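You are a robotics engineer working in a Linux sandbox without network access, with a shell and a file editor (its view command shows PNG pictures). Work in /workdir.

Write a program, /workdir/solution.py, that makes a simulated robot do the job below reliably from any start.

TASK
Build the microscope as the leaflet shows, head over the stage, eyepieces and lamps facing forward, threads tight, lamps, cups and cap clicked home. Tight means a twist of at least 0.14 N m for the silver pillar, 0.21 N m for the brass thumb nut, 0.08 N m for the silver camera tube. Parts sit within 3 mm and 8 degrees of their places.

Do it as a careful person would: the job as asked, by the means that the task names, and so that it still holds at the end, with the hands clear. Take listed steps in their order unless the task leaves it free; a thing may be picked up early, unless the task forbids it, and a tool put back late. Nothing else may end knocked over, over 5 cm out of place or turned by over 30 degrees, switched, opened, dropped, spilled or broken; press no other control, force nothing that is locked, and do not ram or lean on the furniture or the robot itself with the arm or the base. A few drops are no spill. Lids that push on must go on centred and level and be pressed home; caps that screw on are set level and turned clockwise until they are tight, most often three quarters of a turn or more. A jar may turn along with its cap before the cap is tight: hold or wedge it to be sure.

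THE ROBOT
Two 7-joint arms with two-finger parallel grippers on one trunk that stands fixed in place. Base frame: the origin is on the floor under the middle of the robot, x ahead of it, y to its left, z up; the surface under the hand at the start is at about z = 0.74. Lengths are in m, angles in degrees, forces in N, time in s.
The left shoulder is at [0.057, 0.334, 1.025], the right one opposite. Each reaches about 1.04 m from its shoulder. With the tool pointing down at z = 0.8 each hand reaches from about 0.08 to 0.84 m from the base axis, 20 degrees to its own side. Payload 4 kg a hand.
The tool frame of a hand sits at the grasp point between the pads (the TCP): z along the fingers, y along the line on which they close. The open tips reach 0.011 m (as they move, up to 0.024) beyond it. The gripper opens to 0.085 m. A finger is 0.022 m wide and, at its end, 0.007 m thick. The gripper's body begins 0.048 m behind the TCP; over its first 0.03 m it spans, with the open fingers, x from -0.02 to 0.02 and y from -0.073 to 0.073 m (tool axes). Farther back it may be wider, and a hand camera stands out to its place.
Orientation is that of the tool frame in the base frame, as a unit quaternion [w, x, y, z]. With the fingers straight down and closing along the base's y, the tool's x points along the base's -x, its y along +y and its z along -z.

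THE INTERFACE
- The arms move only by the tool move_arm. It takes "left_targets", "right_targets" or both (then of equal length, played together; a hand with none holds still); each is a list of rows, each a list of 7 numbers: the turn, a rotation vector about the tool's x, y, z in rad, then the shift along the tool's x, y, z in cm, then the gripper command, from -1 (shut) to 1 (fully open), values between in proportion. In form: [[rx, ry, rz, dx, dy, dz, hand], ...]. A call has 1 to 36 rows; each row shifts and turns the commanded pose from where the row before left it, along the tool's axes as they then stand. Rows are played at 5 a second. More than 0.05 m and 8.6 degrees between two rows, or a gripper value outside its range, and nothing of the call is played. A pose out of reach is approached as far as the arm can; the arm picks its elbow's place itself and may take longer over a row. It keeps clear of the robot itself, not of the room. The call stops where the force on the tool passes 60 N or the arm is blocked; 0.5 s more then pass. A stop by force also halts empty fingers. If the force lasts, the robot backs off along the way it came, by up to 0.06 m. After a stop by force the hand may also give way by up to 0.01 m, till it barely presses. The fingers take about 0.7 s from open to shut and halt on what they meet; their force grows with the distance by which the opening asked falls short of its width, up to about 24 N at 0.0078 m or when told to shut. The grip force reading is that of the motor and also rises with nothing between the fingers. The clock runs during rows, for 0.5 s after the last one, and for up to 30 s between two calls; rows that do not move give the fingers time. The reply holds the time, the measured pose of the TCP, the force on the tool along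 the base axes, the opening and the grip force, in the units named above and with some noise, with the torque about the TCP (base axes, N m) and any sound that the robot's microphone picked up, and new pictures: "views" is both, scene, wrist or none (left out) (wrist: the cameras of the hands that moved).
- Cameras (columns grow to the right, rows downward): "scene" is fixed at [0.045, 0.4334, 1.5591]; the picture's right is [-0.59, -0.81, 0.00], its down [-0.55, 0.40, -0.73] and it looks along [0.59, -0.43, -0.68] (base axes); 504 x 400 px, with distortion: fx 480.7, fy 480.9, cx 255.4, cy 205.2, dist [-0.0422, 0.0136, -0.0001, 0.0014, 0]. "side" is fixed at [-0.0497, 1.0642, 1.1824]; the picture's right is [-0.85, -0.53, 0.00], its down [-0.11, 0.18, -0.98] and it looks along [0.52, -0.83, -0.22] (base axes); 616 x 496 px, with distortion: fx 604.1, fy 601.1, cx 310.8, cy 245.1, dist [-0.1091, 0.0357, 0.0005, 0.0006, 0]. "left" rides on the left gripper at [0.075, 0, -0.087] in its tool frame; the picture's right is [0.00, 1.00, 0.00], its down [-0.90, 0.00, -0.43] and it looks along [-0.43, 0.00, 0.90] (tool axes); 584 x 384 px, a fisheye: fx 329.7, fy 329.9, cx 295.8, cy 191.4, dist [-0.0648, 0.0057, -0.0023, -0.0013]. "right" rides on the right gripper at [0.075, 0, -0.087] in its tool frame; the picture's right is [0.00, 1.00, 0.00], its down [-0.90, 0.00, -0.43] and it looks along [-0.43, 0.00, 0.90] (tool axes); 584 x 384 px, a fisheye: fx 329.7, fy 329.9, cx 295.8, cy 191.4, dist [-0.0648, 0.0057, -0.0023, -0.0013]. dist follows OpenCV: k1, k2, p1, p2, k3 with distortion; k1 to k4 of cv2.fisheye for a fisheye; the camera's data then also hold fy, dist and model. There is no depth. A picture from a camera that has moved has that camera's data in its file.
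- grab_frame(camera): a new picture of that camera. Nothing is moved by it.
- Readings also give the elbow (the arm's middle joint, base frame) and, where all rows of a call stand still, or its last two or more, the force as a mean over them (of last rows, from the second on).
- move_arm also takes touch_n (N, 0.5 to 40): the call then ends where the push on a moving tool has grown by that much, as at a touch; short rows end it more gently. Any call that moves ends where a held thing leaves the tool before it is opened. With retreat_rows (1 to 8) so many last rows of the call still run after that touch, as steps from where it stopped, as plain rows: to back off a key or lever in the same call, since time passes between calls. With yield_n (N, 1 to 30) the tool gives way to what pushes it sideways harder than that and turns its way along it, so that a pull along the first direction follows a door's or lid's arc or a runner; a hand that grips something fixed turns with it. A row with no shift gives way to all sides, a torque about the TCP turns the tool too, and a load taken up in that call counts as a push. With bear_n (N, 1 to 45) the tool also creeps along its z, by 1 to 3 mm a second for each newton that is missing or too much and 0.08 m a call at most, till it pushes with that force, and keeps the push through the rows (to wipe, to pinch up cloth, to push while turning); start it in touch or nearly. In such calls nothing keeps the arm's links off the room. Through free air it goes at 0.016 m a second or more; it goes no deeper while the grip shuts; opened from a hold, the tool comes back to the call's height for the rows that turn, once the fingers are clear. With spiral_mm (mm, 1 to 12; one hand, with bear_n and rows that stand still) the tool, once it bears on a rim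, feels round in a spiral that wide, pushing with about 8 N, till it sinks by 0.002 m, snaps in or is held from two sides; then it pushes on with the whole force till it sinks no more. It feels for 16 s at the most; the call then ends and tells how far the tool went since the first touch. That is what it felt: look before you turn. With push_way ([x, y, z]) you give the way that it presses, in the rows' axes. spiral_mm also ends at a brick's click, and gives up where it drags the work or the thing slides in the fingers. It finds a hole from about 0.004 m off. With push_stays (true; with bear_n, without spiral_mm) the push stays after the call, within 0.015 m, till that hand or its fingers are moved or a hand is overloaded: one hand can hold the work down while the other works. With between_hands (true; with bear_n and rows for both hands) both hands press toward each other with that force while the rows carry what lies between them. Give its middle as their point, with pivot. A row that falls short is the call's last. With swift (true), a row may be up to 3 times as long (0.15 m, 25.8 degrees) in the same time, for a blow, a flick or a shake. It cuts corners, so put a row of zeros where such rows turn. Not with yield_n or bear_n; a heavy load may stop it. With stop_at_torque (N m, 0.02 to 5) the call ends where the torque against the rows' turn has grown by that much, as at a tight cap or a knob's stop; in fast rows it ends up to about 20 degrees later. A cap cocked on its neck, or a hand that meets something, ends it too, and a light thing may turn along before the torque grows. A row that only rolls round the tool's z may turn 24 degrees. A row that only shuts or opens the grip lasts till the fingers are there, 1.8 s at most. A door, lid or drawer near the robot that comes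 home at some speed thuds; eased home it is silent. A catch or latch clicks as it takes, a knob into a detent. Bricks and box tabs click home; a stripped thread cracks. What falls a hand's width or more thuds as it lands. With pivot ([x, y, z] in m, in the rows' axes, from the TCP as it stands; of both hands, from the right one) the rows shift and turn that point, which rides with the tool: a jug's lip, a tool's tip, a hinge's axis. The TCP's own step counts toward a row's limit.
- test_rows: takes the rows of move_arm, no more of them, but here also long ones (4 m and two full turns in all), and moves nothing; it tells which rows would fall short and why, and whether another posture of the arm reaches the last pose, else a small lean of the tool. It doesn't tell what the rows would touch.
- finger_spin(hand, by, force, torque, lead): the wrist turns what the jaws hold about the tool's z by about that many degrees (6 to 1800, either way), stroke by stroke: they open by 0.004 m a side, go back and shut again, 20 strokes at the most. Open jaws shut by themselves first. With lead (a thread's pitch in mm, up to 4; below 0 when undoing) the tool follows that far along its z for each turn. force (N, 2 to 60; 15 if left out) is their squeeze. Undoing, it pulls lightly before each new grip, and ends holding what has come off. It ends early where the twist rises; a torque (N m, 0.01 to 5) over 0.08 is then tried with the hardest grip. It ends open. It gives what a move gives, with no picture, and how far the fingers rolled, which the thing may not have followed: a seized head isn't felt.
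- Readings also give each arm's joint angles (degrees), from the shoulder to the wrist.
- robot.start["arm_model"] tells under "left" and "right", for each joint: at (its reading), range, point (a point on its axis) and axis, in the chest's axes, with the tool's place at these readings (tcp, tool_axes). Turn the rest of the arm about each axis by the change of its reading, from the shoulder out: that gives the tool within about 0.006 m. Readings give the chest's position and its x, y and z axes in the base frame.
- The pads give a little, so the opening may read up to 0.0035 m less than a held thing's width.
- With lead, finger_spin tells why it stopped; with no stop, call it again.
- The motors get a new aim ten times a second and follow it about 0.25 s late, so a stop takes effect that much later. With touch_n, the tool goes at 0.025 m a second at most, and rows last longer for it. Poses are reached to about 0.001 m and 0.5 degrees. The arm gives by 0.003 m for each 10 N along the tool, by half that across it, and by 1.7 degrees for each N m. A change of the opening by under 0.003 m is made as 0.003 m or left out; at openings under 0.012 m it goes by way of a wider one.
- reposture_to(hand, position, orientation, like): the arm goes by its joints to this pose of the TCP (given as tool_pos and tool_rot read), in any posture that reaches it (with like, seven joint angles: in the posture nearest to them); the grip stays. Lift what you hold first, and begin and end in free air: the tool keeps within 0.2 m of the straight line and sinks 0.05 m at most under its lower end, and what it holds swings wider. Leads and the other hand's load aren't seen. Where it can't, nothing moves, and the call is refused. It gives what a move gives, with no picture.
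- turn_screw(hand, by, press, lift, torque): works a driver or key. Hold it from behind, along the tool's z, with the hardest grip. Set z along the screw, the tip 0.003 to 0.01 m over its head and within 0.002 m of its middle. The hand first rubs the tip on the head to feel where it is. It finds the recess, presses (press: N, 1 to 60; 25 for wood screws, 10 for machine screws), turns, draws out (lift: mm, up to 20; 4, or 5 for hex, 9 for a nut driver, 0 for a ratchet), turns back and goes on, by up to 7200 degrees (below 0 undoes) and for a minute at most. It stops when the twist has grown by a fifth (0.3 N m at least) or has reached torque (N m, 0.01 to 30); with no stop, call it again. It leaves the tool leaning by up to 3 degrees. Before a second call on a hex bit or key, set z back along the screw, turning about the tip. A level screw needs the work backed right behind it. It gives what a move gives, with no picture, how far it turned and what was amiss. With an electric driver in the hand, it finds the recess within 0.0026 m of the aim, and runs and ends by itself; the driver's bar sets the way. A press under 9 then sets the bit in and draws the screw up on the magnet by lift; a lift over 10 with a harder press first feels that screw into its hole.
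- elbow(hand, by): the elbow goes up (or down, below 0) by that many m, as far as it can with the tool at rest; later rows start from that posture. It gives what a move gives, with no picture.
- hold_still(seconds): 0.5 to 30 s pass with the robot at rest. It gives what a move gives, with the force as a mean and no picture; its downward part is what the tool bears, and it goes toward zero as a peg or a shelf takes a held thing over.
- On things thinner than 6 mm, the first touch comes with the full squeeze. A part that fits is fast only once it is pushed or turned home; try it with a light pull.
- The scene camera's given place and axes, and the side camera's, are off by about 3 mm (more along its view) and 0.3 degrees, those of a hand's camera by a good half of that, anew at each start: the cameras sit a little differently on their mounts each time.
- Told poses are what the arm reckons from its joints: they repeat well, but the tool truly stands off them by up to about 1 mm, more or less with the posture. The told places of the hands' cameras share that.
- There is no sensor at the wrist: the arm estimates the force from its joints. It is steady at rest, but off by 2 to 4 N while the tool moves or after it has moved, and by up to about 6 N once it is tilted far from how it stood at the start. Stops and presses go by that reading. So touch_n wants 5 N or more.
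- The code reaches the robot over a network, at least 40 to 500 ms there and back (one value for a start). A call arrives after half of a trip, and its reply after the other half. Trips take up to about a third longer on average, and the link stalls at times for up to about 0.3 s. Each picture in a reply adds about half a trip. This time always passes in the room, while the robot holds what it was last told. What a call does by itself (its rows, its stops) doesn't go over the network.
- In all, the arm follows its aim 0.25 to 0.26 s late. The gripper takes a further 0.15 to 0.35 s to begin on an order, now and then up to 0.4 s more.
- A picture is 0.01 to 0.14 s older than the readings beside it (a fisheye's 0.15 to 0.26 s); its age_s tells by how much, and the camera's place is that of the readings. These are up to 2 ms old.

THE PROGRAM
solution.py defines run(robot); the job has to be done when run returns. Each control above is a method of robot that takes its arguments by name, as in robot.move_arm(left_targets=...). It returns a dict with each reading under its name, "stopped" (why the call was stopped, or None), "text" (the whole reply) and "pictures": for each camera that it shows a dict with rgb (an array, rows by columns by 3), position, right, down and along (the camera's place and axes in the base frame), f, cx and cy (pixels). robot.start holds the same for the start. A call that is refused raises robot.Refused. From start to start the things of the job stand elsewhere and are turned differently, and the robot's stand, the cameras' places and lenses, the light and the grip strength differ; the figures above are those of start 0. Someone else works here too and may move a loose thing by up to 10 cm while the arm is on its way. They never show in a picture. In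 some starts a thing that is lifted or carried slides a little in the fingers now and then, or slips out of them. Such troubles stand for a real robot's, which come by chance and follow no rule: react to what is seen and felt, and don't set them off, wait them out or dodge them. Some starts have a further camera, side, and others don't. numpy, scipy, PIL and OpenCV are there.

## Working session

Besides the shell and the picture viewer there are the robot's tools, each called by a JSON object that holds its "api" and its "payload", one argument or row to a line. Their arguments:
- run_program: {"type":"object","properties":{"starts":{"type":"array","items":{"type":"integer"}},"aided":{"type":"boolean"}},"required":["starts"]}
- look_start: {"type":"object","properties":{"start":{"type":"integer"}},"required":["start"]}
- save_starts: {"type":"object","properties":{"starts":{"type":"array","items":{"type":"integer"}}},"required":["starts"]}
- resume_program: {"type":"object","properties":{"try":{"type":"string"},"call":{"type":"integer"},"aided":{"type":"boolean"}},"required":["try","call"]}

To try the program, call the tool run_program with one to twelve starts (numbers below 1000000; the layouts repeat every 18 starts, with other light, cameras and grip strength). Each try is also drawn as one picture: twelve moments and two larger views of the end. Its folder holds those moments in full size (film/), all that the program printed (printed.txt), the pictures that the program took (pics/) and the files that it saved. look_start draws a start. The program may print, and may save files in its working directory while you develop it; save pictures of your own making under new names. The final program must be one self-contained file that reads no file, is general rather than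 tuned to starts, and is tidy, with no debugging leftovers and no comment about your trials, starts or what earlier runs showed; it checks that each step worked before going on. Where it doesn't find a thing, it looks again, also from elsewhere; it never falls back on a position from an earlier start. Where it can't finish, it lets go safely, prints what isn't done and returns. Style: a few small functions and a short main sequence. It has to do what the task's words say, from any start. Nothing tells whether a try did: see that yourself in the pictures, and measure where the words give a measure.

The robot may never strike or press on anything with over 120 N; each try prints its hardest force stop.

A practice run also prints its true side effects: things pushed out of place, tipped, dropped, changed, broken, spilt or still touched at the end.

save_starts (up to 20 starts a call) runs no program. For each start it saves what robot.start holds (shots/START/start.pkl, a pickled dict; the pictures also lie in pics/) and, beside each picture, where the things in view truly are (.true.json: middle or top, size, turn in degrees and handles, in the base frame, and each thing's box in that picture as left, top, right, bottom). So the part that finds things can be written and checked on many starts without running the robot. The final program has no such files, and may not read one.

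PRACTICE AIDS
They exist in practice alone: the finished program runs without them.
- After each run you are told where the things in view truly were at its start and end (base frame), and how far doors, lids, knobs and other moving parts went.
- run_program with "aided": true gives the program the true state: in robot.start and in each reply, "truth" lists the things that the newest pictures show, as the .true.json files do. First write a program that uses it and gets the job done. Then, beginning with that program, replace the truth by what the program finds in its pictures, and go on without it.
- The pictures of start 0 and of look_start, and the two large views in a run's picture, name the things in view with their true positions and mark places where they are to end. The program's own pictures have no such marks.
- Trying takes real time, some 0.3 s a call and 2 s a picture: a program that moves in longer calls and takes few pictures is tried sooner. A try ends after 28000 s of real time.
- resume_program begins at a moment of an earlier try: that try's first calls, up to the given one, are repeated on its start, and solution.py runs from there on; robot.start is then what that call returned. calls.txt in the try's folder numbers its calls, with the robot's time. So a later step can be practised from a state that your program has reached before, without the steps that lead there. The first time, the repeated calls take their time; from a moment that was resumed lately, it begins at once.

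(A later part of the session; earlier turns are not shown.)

```bash
cd /workdir && wc -l src/*.py && cat build.sh && cat src/0_dbg.py src/a_geom.py
```

```text
    64 src/0_dbg.py
   253 src/a_geom.py
   111 src/b_parts.py
   168 src/c_arm.py
   274 src/d_sight.py
   310 src/e_plan.py
   251 src/f_find.py
   598 src/g_job.py
  2029 total
#!/bin/bash
# build.sh [final]
cd /workdir
if [ "$1" = final ]; then cat src/[a-z]_*.py | grep -v '# DBG' > solution.py; else cat src/0_dbg.py src/[a-z]_*.py > solution.py; fi
python3 -c "import ast;ast.parse(open('/workdir/solution.py').read())" && wc -l solution.py
import pickle, sys, time, traceback
DBG = dict(clock=0, looks=[], truth=None, why={})
def dbg(*a):
    with open('log.txt', 'a') as f: print(f"{DBG['clock']:.0f}", *a, file=f)
def dbg_reply(arm, r):
    DBG['clock'] = r['clock']; DBG['last'] = r
    extra = [l[:110] for l in r['text'].split('\n') if not l.startswith(('left_', 'right_', 'clock', 'chest', 'strokes', 'fingers rolled')) and 'joints allow' not in l and 'hardest press' not in l and 'stops so far' not in l and 'out of reach, approached as far as the arm can: row 1' not in l and not l.startswith('truth') and 'changed by as much' not in l and l.strip()]
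    if extra: dbg('   !', arm.side[0], *extra)
DBG_NAMES={'microscope base':'base','black stage plate':'plate','stage clip':'clip','blue spacer sleeve':'sleeve','red thrust ring':'ring','focus arm':'focus arm','steel washer':'washer','microscope head':'head','green eyepiece camera':'camera','eyepiece':'eyepiece','spot lamp':'lamp','silver pillar':'pillar','brass thumb nut':'nut'}
def dbg_truth(bench, truth):
    for t in truth or []:
        kind = DBG_NAMES.get(t['name'])
        if not bench.all(kind): continue
        pts = part_patches(kind).reshape(-1, 3); mid = (pts.min(0) + pts.max(0)) / 2
        part = min(bench.all(kind), key=lambda p: norm(apply(p.T, mid) - t['centre']))
        d = np.r_[(t['centre'] - apply(part.T, mid)) / MM, t.get('tilt', 0) - angle(part.T[:3, 2], UP), 0 if kind in ROUND else wrap(t['yaw'] - 90 - yaw_of(part.T))]
        d[2] += 3 * (kind == 'base')
        if (abs(d - getattr(part, 'dbg_d', 0)) > (2.5 if part.parent in bench.arms or part.built_in else 4)).any():
            part.dbg_d = d; dbg(f"   TRUTH[{len(DBG['looks'])}]", kind, 'held' if part.parent in bench.arms else 'in' if part.built_in else 'loose', d.round().astype(int))
def dbg_look(bench, arm, shot, truth):
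    other = bench.other(arm); dbg_truth(bench, truth)
    DBG['looks'].append(dict(truth=truth, clock=DBG['clock'], side=arm.side, T=arm.T, q=arm.q, width=arm.width, mount=arm.mount, oT=other.T, oq=other.q, owidth=other.width, shot={k: v for k, v in shot.items() if k != 'rgb'},
        parts=[(p.kind, p.T, bench.parts.index(p.parent) if p.parent in bench.parts else getattr(p.parent, 'side', None), p.built_in) for p in bench.parts]))
    if len(DBG['looks']) % 3 == 0: pickle.dump(DBG['looks'], open('looks.pkl', 'wb'))
def dbg_save(bench):
    pickle.dump(DBG['looks'], open('looks.pkl', 'wb'))
    r = bench.robot.grab_frame(camera='scene'); pickle.dump(r.get('truth'), open('end.pkl', 'wb')); dbg_truth(bench, r.get('truth'))
def dbg_off(A, B):
    D = inv(A) @ B
    return ' '.join(f'{v:.1f}' for v in D[:3, 3] / MM) + ' | ' + ' '.join(f'{v:.1f}' for v in np.degrees(turn_of(D)))
DBG_T0 = time.time()
def dbg_times(): return f"(wall {time.time() - DBG_T0:.0f} cpu {time.process_time():.0f})"
def dbg_way(bench, arm, legs, goal):
    scene, sets = bench.obstacles(arm), hand_patches(round(max(arm.width, arm.opening) / MM))
    for part in bench.riding(arm): sets = np.vstack([sets, apply(inv(arm.T) @ part.T, part_patches(part.kind))])
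    poses = np.concatenate([arm.T[None], *legs, goal[None]]); _, j, s = (v[0] for v in arm.follow(arm.q, poses[None]))
    r, l = room_left(scene, poses, sets).min(1) / MM, link_room(scene, j) / MM
    return f"hand {r[0]:.0f}/{r.min():.0f}@{r.argmin()}/{r[-1]:.0f} link {l[0]:.0f}/{l.min():.0f}@{l.argmin()}/{l[-1]:.0f} strain {s.max():.1f}"
DROPS, SKEWS = 0.3, 0.15
def dbg_drop(arm, part):
    r = DBG.setdefault('rng', np.random.default_rng(int(abs(sum(arm.robot.start['left_tool_pos'])) * 1e4) + int(DBG['clock'] * 10)))
    if getattr(part, 'dbg_dropped', 0): return
    part.dbg_dropped, u = 1, r.uniform()
    if u < DROPS:
        DBG['drop'] = [arm.side, int(r.integers(3, 11))]; dbg('DROP', part.kind, 'after rows', DBG['drop'][1])
    elif u < DROPS + SKEWS:
        d = np.array([r.choice([-1, 1]) * r.uniform(1, 2.2), r.uniform(-1, 1), 0]); dbg('SKEW', part.kind, d.round(1))
        part.put(shifted(part.T, (d[0] * np.cross(arm.T[:3, 1], UP) + d[1] * arm.T[:3, 1]) * MM), arm)
def dbg_rows(arm, rows):
    if DBG.get('drop') and DBG['drop'][0] == arm.side:
        k = DBG['drop'][1]; DBG['drop'][1] -= len(rows)
        if k < len(rows):
            DBG['drop'] = None; rows += [[0.0] * 6 + [-1.0] for _ in range(max(k + 9 - len(rows), 4))]
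            for row in rows[k:k + 4]: row[6] = min(2 * (arm.width + 0.012) / OPEN - 1, 1.0)
def dbg_step(bench, seats, seat):
    if not DROPS: return False
    try: insist(bench, build_in, seats, seat)
    except Trouble:
        dbg('LOST', seat.part.kind); seat.part.in_doubt = False
        if seat.part.kind in ('pillar', 'sleeve', 'ring', 'focus arm', 'nut', 'head'): raise
        with contextlib.suppress(Trouble): empty_hands(bench)
    return True
def dbg_pose(tag, part, rating, T):
    dbg(f"   {tag}[{len(DBG['looks']) - 1}] {part.kind} {rating:.2f} {(T[:3, 3] / MM).round()} tilt {angle(T[:3, 2], UP):.0f} ({DBG['why'].get(T.tobytes())})")
"""Builds the microscope of the leaflet with two arms and their hand cameras.

Every part is a small model made of cylinders and boxes. The same models serve to find the parts in
the pictures, to choose grips and ways that touch nothing, and to check each step afterwards.
"""
import collections
import contextlib
import copy
import functools
import itertools
from dataclasses import dataclass, field

import cv2
import numpy as np
from scipy.spatial import ConvexHull
from scipy.spatial.transform import Rotation

MM = 0.001
UP = np.array([0.0, 0.0, 1.0])
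TABLE = 0.74


class Trouble(Exception):
    """An action did not work out as it should."""


# ---------------------------------------------------------------- poses (4 x 4 matrices)

def pose(x=0.0, y=0.0, z=0.0, yaw=0.0, pitch=0.0, roll=0.0):
    T = np.eye(4)
    T[:3, :3] = Rotation.from_euler("ZYX", [yaw, pitch, roll], degrees=True).as_matrix()
    T[:3, 3] = x, y, z
    return T


def at(x=0.0, y=0.0, z=0.0, yaw=0.0, pitch=0.0, roll=0.0):
    """A pose given in mm."""
    return pose(x * MM, y * MM, z * MM, yaw, pitch, roll)


def nudge(v):
    """The pose for a shift v[:3] and a rotation vector v[3:]."""
    T = np.eye(4)
    T[:3, :3] = Rotation.from_rotvec(v[3:]).as_matrix()
    T[:3, 3] = v[:3]
    return T


def turn_of(T):
    return Rotation.from_matrix(T[..., :3, :3]).as_rotvec()


def inv(T):
    return np.linalg.inv(T)


def apply(T, points):
    return np.asarray(points) @ T[:3, :3].T + T[:3, 3]


def shifted(T, by):
    T = T.copy()
    T[..., :3, 3] += by
    return T


def norm(v):
    return np.linalg.norm(v, axis=-1)


def dot(u, v):
    return (u * v).sum(-1)


def unit(v):
    return v / (norm(v)[..., None] + 1e-12)


def wrap(degrees):
    return (degrees + 180.0) % 360.0 - 180.0


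def yaw_of(T):
    return float(np.degrees(np.arctan2(T[1, 0], T[0, 0])))


def angle(u, v, about=None):
    """The angle from u to v in degrees, with a sign if an axis is given."""
    across = np.cross(u, v)
    return np.degrees(np.arctan2(norm(across) if about is None else dot(across, about), dot(u, v)))


def gap(A, B):
    return norm(A[..., :3, 3] - B[..., :3, 3])


# ---------------------------------------------------------------- solids

class Round:
    """A cylinder or cone about z from z0 to z1, perhaps with a bore; sizes in mm."""

    def __init__(self, colour, z0, z1, r0, r1=None, bore=0.0, place=np.eye(4)):
        self.colour, self.place = colour, place
        self.z0, self.z1, self.bore = z0 * MM, z1 * MM, bore * MM
        self.r0, self.r1 = r0 * MM, (r0 if r1 is None else r1) * MM
        self.slope = (self.r1 - self.r0) / (self.z1 - self.z0)
        r = max(self.r0, self.r1)
        self.low, self.high = np.array([-r, -r, self.z0]), np.array([r, r, self.z1])

    def hit(self, eye, rays):
        """How far each ray goes until it meets the solid, and the normal there (shortened in the dim bore)."""
        depths = []
        for r, k in ((self.r0, self.slope), (self.bore or np.nan, 0.0)):
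            s, ds = r + k * (eye[2] - self.z0), k * rays[:, 2]
            a = rays[:, 0] ** 2 + rays[:, 1] ** 2 - ds ** 2
            b = rays[:, :2] @ eye[:2] - s * ds
            root = np.sqrt(b * b - a * (eye[:2] @ eye[:2] - s * s))
            for t in ((-b - root) / a, (-b + root) / a):
                z = eye[2] + t * rays[:, 2]
                depths.append(np.where((z >= self.z0) & (z <= self.z1) & (t > 0), t, np.inf))
        for z, r in ((self.z0, self.r0), (self.z1, self.r1)):
            t = (z - eye[2]) / rays[:, 2]
            out = np.hypot(eye[0] + t * rays[:, 0], eye[1] + t * rays[:, 1])
            depths.append(np.where((out <= r) & (out >= self.bore) & (t > 0), t, np.inf))
        depth, face = np.min(depths, 0), np.argmin(depths, 0)
        outward = unit((eye + depth[:, None] * rays) * [1, 1, 0])
        normal = outward * np.array([1, 1, -1, -1, 0, 0])[face, None]
        normal[:, 2] = np.array([-self.slope, -self.slope, 0, 0, -1, 1])[face]
        return depth, unit(normal) * np.array([1, 1, 0.5, 0.5, 1, 1])[face, None]

    def edges(self, eye, step):
        """Points on the rims and on the outline as seen from the eye, with their tangents."""
        found = []
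        for z, r in ((self.z0, self.r0), (self.z1, self.r1), (self.z0, self.bore), (self.z1, self.bore)):
            if r > 0:
                a = np.linspace(0, 2 * np.pi, max(12, int(2 * np.pi * r / step)), endpoint=False)
                found.append(np.c_[r * np.cos(a), r * np.sin(a), 0 * a + z, -np.sin(a), np.cos(a), 0 * a])
        c = (self.r0 + self.slope * (eye[2] - self.z0)) / (np.hypot(eye[0], eye[1]) + 1e-9)
        if abs(c) < 1:
            for a in np.arctan2(eye[1], eye[0]) + np.array([-1, 1]) * np.arccos(c):
                ends = np.outer([self.r0, self.r1], [np.cos(a), np.sin(a), 0]) + np.outer([self.z0, self.z1], UP)
                found.append(line(*ends, step))
        return np.vstack(found)

    def distance(self, p):
        """How far points are from the solid, a narrow bore counted as filled."""
        r = np.hypot(p[..., 0], p[..., 1])
        out = np.maximum(r - self.high[0], self.bore - r if self.bore > 0.02 else -1.0)
        return outside(np.stack([out, np.maximum(self.z0 - p[..., 2], p[..., 2] - self.z1)], -1))


class Box:
    """A box between the given bounds, in mm."""

    def __init__(self, colour, xs, ys, zs, place=np.eye(4)):
        self.colour, self.place = colour, place
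        self.low, self.high = np.sort(np.array([xs, ys, zs], float)).T * MM

    def hit(self, eye, rays):
        a, b = (self.low - eye) / rays, (self.high - eye) / rays
        enter, leave = np.minimum(a, b), np.maximum(a, b).min(1)
        t = enter.max(1)
        return np.where((t < leave) & (t > 0), t, np.inf), -np.sign(rays) * np.eye(3)[enter.argmax(1)]

    def edges(self, eye, step):
        found = []
        for corner in np.array(list(np.ndindex(2, 2, 2))):
            start = np.where(corner, self.high, self.low)
            found += [line(start, np.where(np.arange(3) == axis, self.high, start), step)
                      for axis in np.flatnonzero(corner == 0)]
        return np.vstack(found)

    def distance(self, p):
        return outside(np.maximum(self.low - p, p - self.high))


def outside(excess):
    return norm(np.maximum(excess, 0)) + np.minimum(excess.max(-1), 0)


def line(a, b, step):
    n = max(1, int(norm(b - a) / step))
    return np.c_[a + np.outer((np.arange(n) + 0.5) / n, b - a), np.tile(unit(b - a), (n, 1))]


def placed(solids, T):
    """A scene: solids, each with its pose in the robot's base frame."""
    return [(solid, T @ solid.place) for solid in solids]


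def ball(solid, T):
    return apply(T, (solid.low + solid.high) / 2), norm(solid.high - solid.low) / 2


def cast(scene, eye, rays):
    """For each ray the depth, the index of the solid that it meets (-1 for none) and the normal there."""
    depth, which, normal = np.full(len(rays), np.inf), np.full(len(rays), -1), np.zeros((len(rays), 3))
    with np.errstate(all="ignore"):
        for k, (solid, T) in enumerate(scene):
            centre, radius = ball(solid, T)
            offset = centre - eye
            near = np.flatnonzero(offset @ offset - np.maximum(rays @ offset, 0) ** 2 < radius ** 2)
            if len(near):
                t, n = solid.hit((eye - T[:3, 3]) @ T[:3, :3], rays[near] @ T[:3, :3])
                nearer = t < depth[near]
                near = near[nearer]
                depth[near], which[near], normal[near] = t[nearer], k, n[nearer] @ T[:3, :3].T
    return depth, which, normal


def clearance(scene, points, radii=0.0, enough=0.03):
    """For each set of points (sets x points x 3) its distance from the scene, up to `enough`."""
    radii = np.broadcast_to(radii, points.shape[1])
    least = np.full(len(points), enough)
    middle = points.mean(1)
    spread = (norm(points - middle[:, None]) + radii).max(1)
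    low, high = middle.min(0) - spread.max() - enough, middle.max(0) + spread.max() + enough
    for solid, T in scene:
        centre, radius = ball(solid, T)
        if outside(np.maximum(low - centre, centre - high)) > radius:
            continue
        back = inv(T)
        near = np.flatnonzero(solid.distance(apply(back, middle)) - spread < least)
        if len(near):
            least[near] = np.minimum(least[near], (solid.distance(apply(back, points[near])) - radii).min(1))
    return least


def skin(solids, step=0.008):
    """Points all over the surfaces of solids."""
    found = []
    for solid in solids:
        axes = [np.linspace(a, b, int((b - a) / step) + 2) for a, b in zip(solid.low, solid.high)]
        grid = np.stack(np.meshgrid(*axes), -1).reshape(-1, 3)
        points = np.vstack([solid.edges(UP, step)[:, :3], grid[abs(solid.distance(grid) + step / 3) < step / 2]])
        found.append(apply(solid.place, points))
    points = np.vstack(found)
    return points[np.unique(np.round(points / (0.6 * step)), axis=0, return_index=True)[1]]


def patches(points):
    """Sorts points into sets of 24 near neighbours."""
    if len(points) <= 24:
        return np.resize(points, (1, 24, 3))
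    points = points[np.argsort(points[:, np.ptp(points, axis=0).argmax()])]
    half = 24 * ((len(points) + 23) // 48)
    return np.vstack([patches(points[:half]), patches(points[half:])])


def room_left(scene, poses, sets):
    """How far each set of points stays from the scene when it rides with each of the poses."""
    points = sets.reshape(-1, 3) @ poses[:, :3, :3].swapaxes(1, 2) + poses[:, None, :3, 3]
    return clearance(scene, points.reshape(-1, *sets.shape[1:])).reshape(len(poses), -1)
```

```bash
cd /workdir && cat src/b_parts.py src/c_arm.py
```

```text
# ---------------------------------------------------------------- the things (mm; x is forward, z up)

# Colours as they compare with the table top; the last figure tells how much a surface shines.
GREY, WHITE, PAPER = (1.0, 1.0, 1.0, 0), (1.58, 1.52, 1.43, 0), (2.2, 2.1, 1.95, 0)
BLACK, RUBBER, LENS = (0.41, 0.4, 0.4, 0), (0.66, 0.65, 0.67, 0), (0.23, 0.31, 0.41, 0)
WOOD, RED = (1.08, 0.8, 0.53, 0), (1.44, 0.53, 0.42, 0)
BLUE, GREEN = (0.43, 0.7, 1.15, 0), (0.56, 0.98, 0.73, 0)
STEEL, BRASS = (1.0, 0.97, 0.93, 1), (1.0, 0.75, 0.23, 1)
UNKNOWN = (np.nan,) * 4

BOTH = (-1, 1)
LAMP_HEAD = at(12.7, 0, 84.6, pitch=-54.3)
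OVER_THE_STAGE = at(40, 0, 101)  # the head, as seen from the base
EYE_TUBES = [at(35, 32 * side, 147, pitch=35) for side in BOTH]

SHAPES = {
    "base": [Box(WHITE, (-115, 115), (-90, 90), (6, 22)), Round(WHITE, 22, 30, 21, place=at(-75)),
             Round(STEEL, 30, 43, 4.5, place=at(-75)), Round(BLACK, 22, 24, 34, bore=29.6, place=at(40)),
             *[Round(BLACK, 22, 22.2, 6, place=at(0, 66 * side)) for side in BOTH],
             *[Round(BLACK, 22, 22.2, 5.25, place=at(-8, 20 * side)) for side in BOTH]],
    "tray": [Box(WOOD, (-115, 35), (-115, 115), (0, 8)), Box(WOOD, (-108, -82), (-110, 110), (8, 24)),
             *[Box(WOOD, (-r, r), (y - r, y + r), (8, 16)) for y, r in ((-75, 18), (0, 12.5), (70, 10.5))]],
    "foot": [Round(WOOD, 0, 8, 32), Round(WOOD, 8, 16, 4)],
    "leaflet": [Box(PAPER, (0, 3), (-210, 210), (0, 90), place=at(pitch=30)),
                Box(UNKNOWN, (0, 3), (-210, 210), (90, 297), place=at(pitch=30)),
                Box(UNKNOWN, (45, 148), (-208, 208), (0, 75))],
    "plate": [Round(BLACK, 0, 6, 29)],
    "clip": [Round(STEEL, -13, 0, 2.5), Round(STEEL, 0, 15.3, 4.8), Round(STEEL, 15.3, 22, 6.4),
             Box(STEEL, (4, 46), (-4, 4), (5.6, 6.6))],
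    "pillar": [Round(STEEL, 0, 148, 12.5), Round(STEEL, 148, 178, 4)],
    "lamp": [Round(STEEL, -10, 0, 3), Round(BLACK, 0, 26, 11), Round(BLACK, 26, 32.5, 11, 3.3),
             Round(STEEL, 32.5, 75, 3), Round(BLACK, -16.5, 0, 8.8, place=LAMP_HEAD),
             Round(BLACK, 0, 5.7, 8.8, 5, place=LAMP_HEAD)],
    "sleeve": [Round(BLUE, 0, 95, 17, bore=12.9), Round(BLACK, 1, 2, 12.4)],
    "ring": [Round(RED, 0, 4, 20, bore=12.9)],
    "focus arm": [Round(WHITE, 0, 50, 22, bore=12.8), Box(WHITE, (15, 72), (-18.5, 18.5), (1, 48)),
                  Box(WHITE, (72, 83), (-12, 12), (2, 20)), Round(WHITE, 0, 22, 34.5, bore=26, place=at(115)),
                  *[Round(BLACK, 18.5, 35, 15, place=at(52, 0, 25, roll=90 * side)) for side in BOTH]],
    "washer": [Round(STEEL, 0, 3, 17, bore=4.3)],
    "nut": [Round(BRASS, 0, 3, 9), Round(BRASS, 3, 14, 15.8, bore=4)],
    "cap": [Round(BLACK, 0, 13, 7.9), Round(BLACK, 13, 16, 7.9, 5)],
    "head": [Round(BLACK, 0, 50, 24), Round(WHITE, 50, 90, 31), Box(WHITE, (-28, 28), (-48, 48), (90, 118)),
             Round(STEEL, 118, 126, 11, place=at(-11)),
             *[Round(BLACK, -44, 0, 15, bore=11.8, place=mouth) for mouth in EYE_TUBES]],
    "tube": [Round(STEEL, 0, 48, 14.5, bore=11.8), Round(BLACK, 1, 2, 11.8)],
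    "camera": [Round(STEEL, 0, 19, 11.3), Round(GREEN, 19, 23, 14, 21.8), Round(GREEN, 23, 52, 21.8),
               Round(BLACK, 52, 52.2, 17)],
    "eyepiece": [Round(STEEL, 0, 20, 11.5), Round(BLACK, 20, 35, 14.3), Round(WHITE, 35, 37, 14.4),
                 Round(BLACK, 37, 44, 14.3), Round(BLACK, 44, 50, 13), Round(LENS, 50, 50.2, 9)],
    "cup": [Round(RUBBER, 0, 9.5, 16.3, bore=13.3), Round(RUBBER, 9.5, 15.7, 17.5, 18.7, bore=14)],
}
ON_TRAY = [("plate", at(0, -75, 16)), ("ring", at(0, 0, 16)), ("washer", at(0, 70, 16)),
           ("clip", at(-95, -90, 24)), ("clip", at(-95, -40, 24)),
           ("lamp", at(-95, 20, 24)), ("lamp", at(-95, 80, 24))]


def finger_reach(width):
    """How far the finger tips stand beyond the TCP at an opening."""
    return 0.0245 - 0.0575 + np.sqrt(0.0575 ** 2 - (width / 2 - 0.0057) ** 2)


def hand_shape(width):
    """The gripper at an opening, in the tool frame."""
    inner, tip = width / 2 / MM, finger_reach(width) / MM
    solids = [Box(UNKNOWN, (-19, 19), (-16, 16), (-70, -48)), Box(UNKNOWN, (-32, 32), (-40, 40), (-140, -72)),
              Box(UNKNOWN, (62, 100), (-24, 24), (-130, -89)), Box(UNKNOWN, (-62, -30), (-22, 22), (-150, -88)),
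              Box(UNKNOWN, (30, 84), (-46, 46), (-190, -140)), Round(UNKNOWN, -200, -140, 47)]
    for s in BOTH:
        lean = np.degrees(np.arcsin((inner - 5.7) / 57.5))
        solids += [Box(UNKNOWN, (-11, 11), (s * inner, s * (inner + 7.5)), (tip - 38, tip)),
                   Box(UNKNOWN, (-8, 8), (s * (inner + 7), s * (inner + 15)), (tip - 38, tip - 12)),
                   Box(UNKNOWN, (-14, 14), (s * (inner + 1), s * (inner + 32)), (tip - 58, tip - 39)),
                   Box(UNKNOWN, (-15, 15), (-6, 6), (0, 58), place=at(0, s * 13.2, -77.8, roll=-s * lean)),
                   Box(UNKNOWN, (-12, 12), (s * (inner + 14), s * (inner / 5 + 64)), (-92, tip - 56))]
    return solids


class Part:
    """A thing whose pose is kept relative to what bears it: another part, a hand, or the table (None)."""

    def __init__(self, kind, T, parent=None):
        self.kind, self.built_in, self.in_doubt = kind, False, False
        self.trail = []  # places on the table over which it may have slipped from the hand
        self.likely = []  # poses in which it may have come to rest if it slipped from the hand
        self.bad_spots = []  # where it could not be set down
        self.misses = []  # where it seemed to be, but could not be gripped
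        self.put(T, parent)

    @property
    def T(self):
        return self.place if self.parent is None else self.parent.T @ self.place

    def put(self, T, parent):
        self.parent, self.place = parent, T if parent is None else inv(parent.T) @ T

    def rides_on(self, other):
        return self is other or self.parent is other or isinstance(self.parent, Part) and self.parent.rides_on(other)

    def root(self):
        return self.parent.root() if isinstance(self.parent, Part) else self

    def tilt(self):
        return angle(self.T[:3, 2], UP)

    def middle(self):
        return apply(self.T, part_patches(self.kind).mean((0, 1)))

    def scene(self):
        return placed(SHAPES[self.kind], self.T)


# ---------------------------------------------------------------- the arms

DOWN = pose(pitch=180)  # fingers straight down, camera toward the robot
LENS_PLACE = at(75, 0, -87, pitch=-25.5) @ at(yaw=90)
WRIST, SPAN, LINK, OPEN = 0.3095, 0.722, 0.058, 0.085


def glide(A, B, shares, long_way=False):
    """Poses on the straight way from A to each B: the tool's axis swings while the tool rolls about it."""
    a, b = A[:3, 2], B[:, :3, 2]
    swing = unit(np.cross(a, b)) * np.radians(angle(a, b))[:, None]
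    roll = angle(Rotation.from_rotvec(swing).apply(A[:3, 0].copy()), B[:, :3, 0], b)
    roll = np.radians(roll - 360 * np.sign(roll) * long_way)
    way = np.tile(np.eye(4), (len(B), len(shares), 1, 1))
    for k, u in enumerate(shares):
        way[:, k, :3, :3] = (Rotation.from_rotvec(u * swing).as_matrix() @ A[:3, :3]
                             @ Rotation.from_rotvec(np.outer(u * roll, UP)).as_matrix())
        way[:, k, :3, 3] = (1 - u) * A[:3, 3] + u * B[:, :3, 3]
    return way


def steps(A, B, length=0.035, long_way=False):
    """Poses from A to B, near enough to each other to be the rows of a call."""
    turn = np.degrees(norm(turn_of(inv(A) @ B)))
    turn = 375 - turn + angle(A[:3, 2], B[:3, 2]) if long_way else turn
    count = int(np.ceil(max(gap(A, B) / length, turn / 7.0, 1)))
    return glide(A, B[None], np.arange(1, count + 1) / count, long_way)[0]


def rod(a, b, radius):
    """A cylinder from a to b, as a scene."""
    x, y, z = b - a
    along = pose(*a, np.degrees(np.arctan2(y, x)), np.degrees(np.arctan2(np.hypot(x, y), z)))
    return placed([Round(UNKNOWN, -radius / 2, norm(b - a) / MM + radius / 2, radius)], along)


def elbow_swing(joints):
    """By how many degrees the elbow leans out of the upright plane through shoulder and wrist, in each posture."""
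    along, out = joints[:, 5] - joints[:, 1], joints[:, 3] - joints[:, 1]
    return angle(np.cross(along, UP), np.cross(along, out))


class Arm:
    """One arm: its readings, its kinematics and its plain moves."""

    def __init__(self, robot, side):
        self.robot, self.side, self.opening, self.mount = robot, side, OPEN, np.eye(4)
        self.steadies, self.held_width, self.clicks = False, 0.0, 0
        self.dead_ends = []  # poses to which no way was found
        model, chest = robot.start["arm_model"][side], pose(*robot.start["chest position"])
        chest[:3, :3] = Rotation.from_matrix(np.transpose(robot.start["chest axes"])).as_matrix()
        self.zero, self.limits = np.radians(model["at"]), np.radians(model["range"])
        self.points, self.axes = apply(chest, model["point"]), unit(np.array(model["axis"]) @ chest[:3, :3].T)
        self.twists = np.zeros((7, 4, 4))
        self.twists[:, :3, :3] = np.cross(np.eye(3), self.axes[:, None])
        self.twists[:, :3, 3] = np.cross(self.points, self.axes)
        self.shoulder = self.points[1]
        self.read(robot.start)
        self.tool_zero = self.last_hold = self.T
        self.rest = pose(0.45, self.shoulder[1], 1.06, yaw=180) @ DOWN
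        self.rest_joints = np.radians([0, 10, 0, 85, 0, 85, 0])
        self.rest_joints = self.follow(self.rest_joints, np.array([[self.rest] * 12]))[0][0, -1]

    def read(self, reply):
        w, x, y, z = reply[self.side + "_tool_rot"]
        self.T = pose(*reply[self.side + "_tool_pos"])
        self.T[:3, :3] = Rotation.from_quat([x, y, z, w]).as_matrix()
        self.q = np.radians(reply[self.side + "_joint angles"])
        self.width = reply[self.side + "_gripper_width"]
        self.force = np.array(reply[self.side + "_contact_force"])
        self.clicks += sum(row.startswith("heard") and ("snap" in row or "click" in row) for row in reply["text"].split("\n"))
        dbg_reply(self, reply)  # DBG
        return reply

    def call(self, control, **arguments):
        try:
            return self.read(getattr(self.robot, control)(**arguments))
        except self.robot.Refused as refusal:
            raise Trouble(f"the robot refused a move: {refusal}") from refusal

    def chain(self, q):
        """The tool's pose and the joints' points and axes for each row of joint angles."""
        turns = (q - self.zero)[..., None, None]
        moves = np.eye(4) + np.sin(turns) * self.twists + (1 - np.cos(turns)) * (self.twists @ self.twists)
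        moves = np.stack(list(itertools.accumulate(moves.swapaxes(0, 1), np.matmul)), 1)
        points = (moves[..., :3, :3] @ self.points[..., None])[..., 0] + moves[..., :3, 3]
        return moves[:, -1] @ self.tool_zero, points, (moves[..., :3, :3] @ self.axes[..., None])[..., 0]

    def follow(self, q, ways, elbow_up=True):
        """Joint angles, joint points and strain along ways (ways x poses)."""
        q, found = np.broadcast_to(q, (len(ways), 7)), []
        for goal in ways.swapaxes(0, 1):
            for lift in (2.0 * elbow_up, 0.0, 0.0):
                T, points, axes = self.chain(q)
                miss = np.c_[goal[:, :3, 3] - T[:, :3, 3], np.cross(T[:, :3, :3], goal[:, :3, :3], axis=1).sum(2) / 2]
                J = np.concatenate([np.cross(axes, T[:, None, :3, 3] - points), axes], 2).swapaxes(1, 2)
                rise = np.cross(axes, points[:, 3:4] - points)[..., 2] * (np.arange(7) < 3)
                rise *= lift * (abs(q[:, 5:6]) > 0.5)
                rest = np.linalg.solve(J @ J.swapaxes(1, 2) + 1e-5 * np.eye(6), miss[..., None] - J @ rise[..., None])
                q = q + np.clip(rise + (J.swapaxes(1, 2) @ rest)[..., 0], -0.4, 0.4)
            found.append((q, points, self.strain(q, points) + 100 * norm(miss)))
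        return [np.stack(column, 1) for column in zip(*found)]

    def strain(self, q, points):
        """From 0 for an easy posture to 1 and more for one at the arm's limits."""
        room = np.degrees(np.minimum(q - self.limits[:, 0], self.limits[:, 1] - q)) / [12, 8, 12, 14, 20, 5, 18]
        straight = np.hypot(np.sin(q[:, 5]), np.cos(q[:, 4])) / 0.25
        return (1 / np.maximum(np.c_[room, straight], 0.1) ** 2).max(1)

    def span(self, T):
        return norm(T[..., :3, 3] - WRIST * T[..., :3, 2] - self.shoulder)

    def within_reach(self, T):
        """Poses drawn toward the shoulder, on their level, as far as the arm's length asks."""
        out = T[..., :3, 3] - WRIST * T[..., :3, 2] - self.shoulder
        excess = norm(out[..., :2]) - np.sqrt(np.maximum(SPAN ** 2 - out[..., 2] ** 2, 0.01))
        return shifted(T, -unit(out * [1, 1, 0]) * np.maximum(excess, 0)[..., None])

    def body(self, resting=False):
        """The arm as it stands, or as it stands at rest, as a scene."""
        T, points, _ = self.chain((self.rest_joints if resting else self.q)[None])
        links = [solid for a, b in ((1, 3), (3, 5), (5, 6)) for solid in rod(*points[0, [a, b]], LINK / MM)]
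        return links + placed(hand_shape(self.width), T[0] if resting else self.T)

    def play(self, poses, **options):
        """Moves through the poses; returns the last reply."""
        hand, before, rows = 2 * np.clip(self.opening / OPEN, 0, 1) - 1, self.T, []
        for T in poses:
            step, before = inv(before) @ T, T
            rows.append([float(v) for v in (*turn_of(step), *100 * step[:3, 3], hand)])
        dbg_rows(self, rows)  # DBG
        for first in range(0, len(rows), 36):
            reply = self.call("move_arm", **{self.side + "_targets": rows[first:first + 36]}, **options)
            if self.has_lost_hold():
                raise Trouble(f"a part slipped out of the {self.side} hand")
            self.last_hold = self.T
            if reply["stopped"]:
                break
        return reply

    def has_lost_hold(self):
        return self.width < self.held_width - 0.004

    def go(self, T, length=0.035, exact=False, **options):
        """Goes straight to a pose, in rows of the given length."""
        reply = self.play([*steps(self.T, T, length), T], **options)
        for _ in range(2 * exact):
            if not reply["stopped"] and gap(self.T, T) > 0.0003:
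                reply = self.play([T, T])
        if reply["stopped"] or gap(self.T, T) > 0.008:
            raise Trouble(f"the {self.side} hand did not get where it should: {reply['stopped']}")

    def sweep(self, poses):
        """Goes through free air, and stops to raise the elbow wherever that has swung out."""
        while len(poses):
            swing = elbow_swing(self.follow(self.q, poses[None], elbow_up=False)[1][0])
            stretch, poses = np.split(poses, [np.append(np.flatnonzero(swing[3:] > 17) + 3, len(poses))[0]])
            reply = self.play([*stretch, stretch[-1]])
            if reply["stopped"] or gap(self.T, stretch[-1]) > 0.02:
                raise Trouble(f"the {self.side} arm was held up: {reply['stopped']}")
            if abs(self.q[5]) > 0.5 and elbow_swing(self.chain(self.q[None])[1])[0] > 10:
                self.call("elbow", hand=self.side, by=0.2)

    def set_opening(self, opening):
        self.opening = opening
        self.play([self.T])
```

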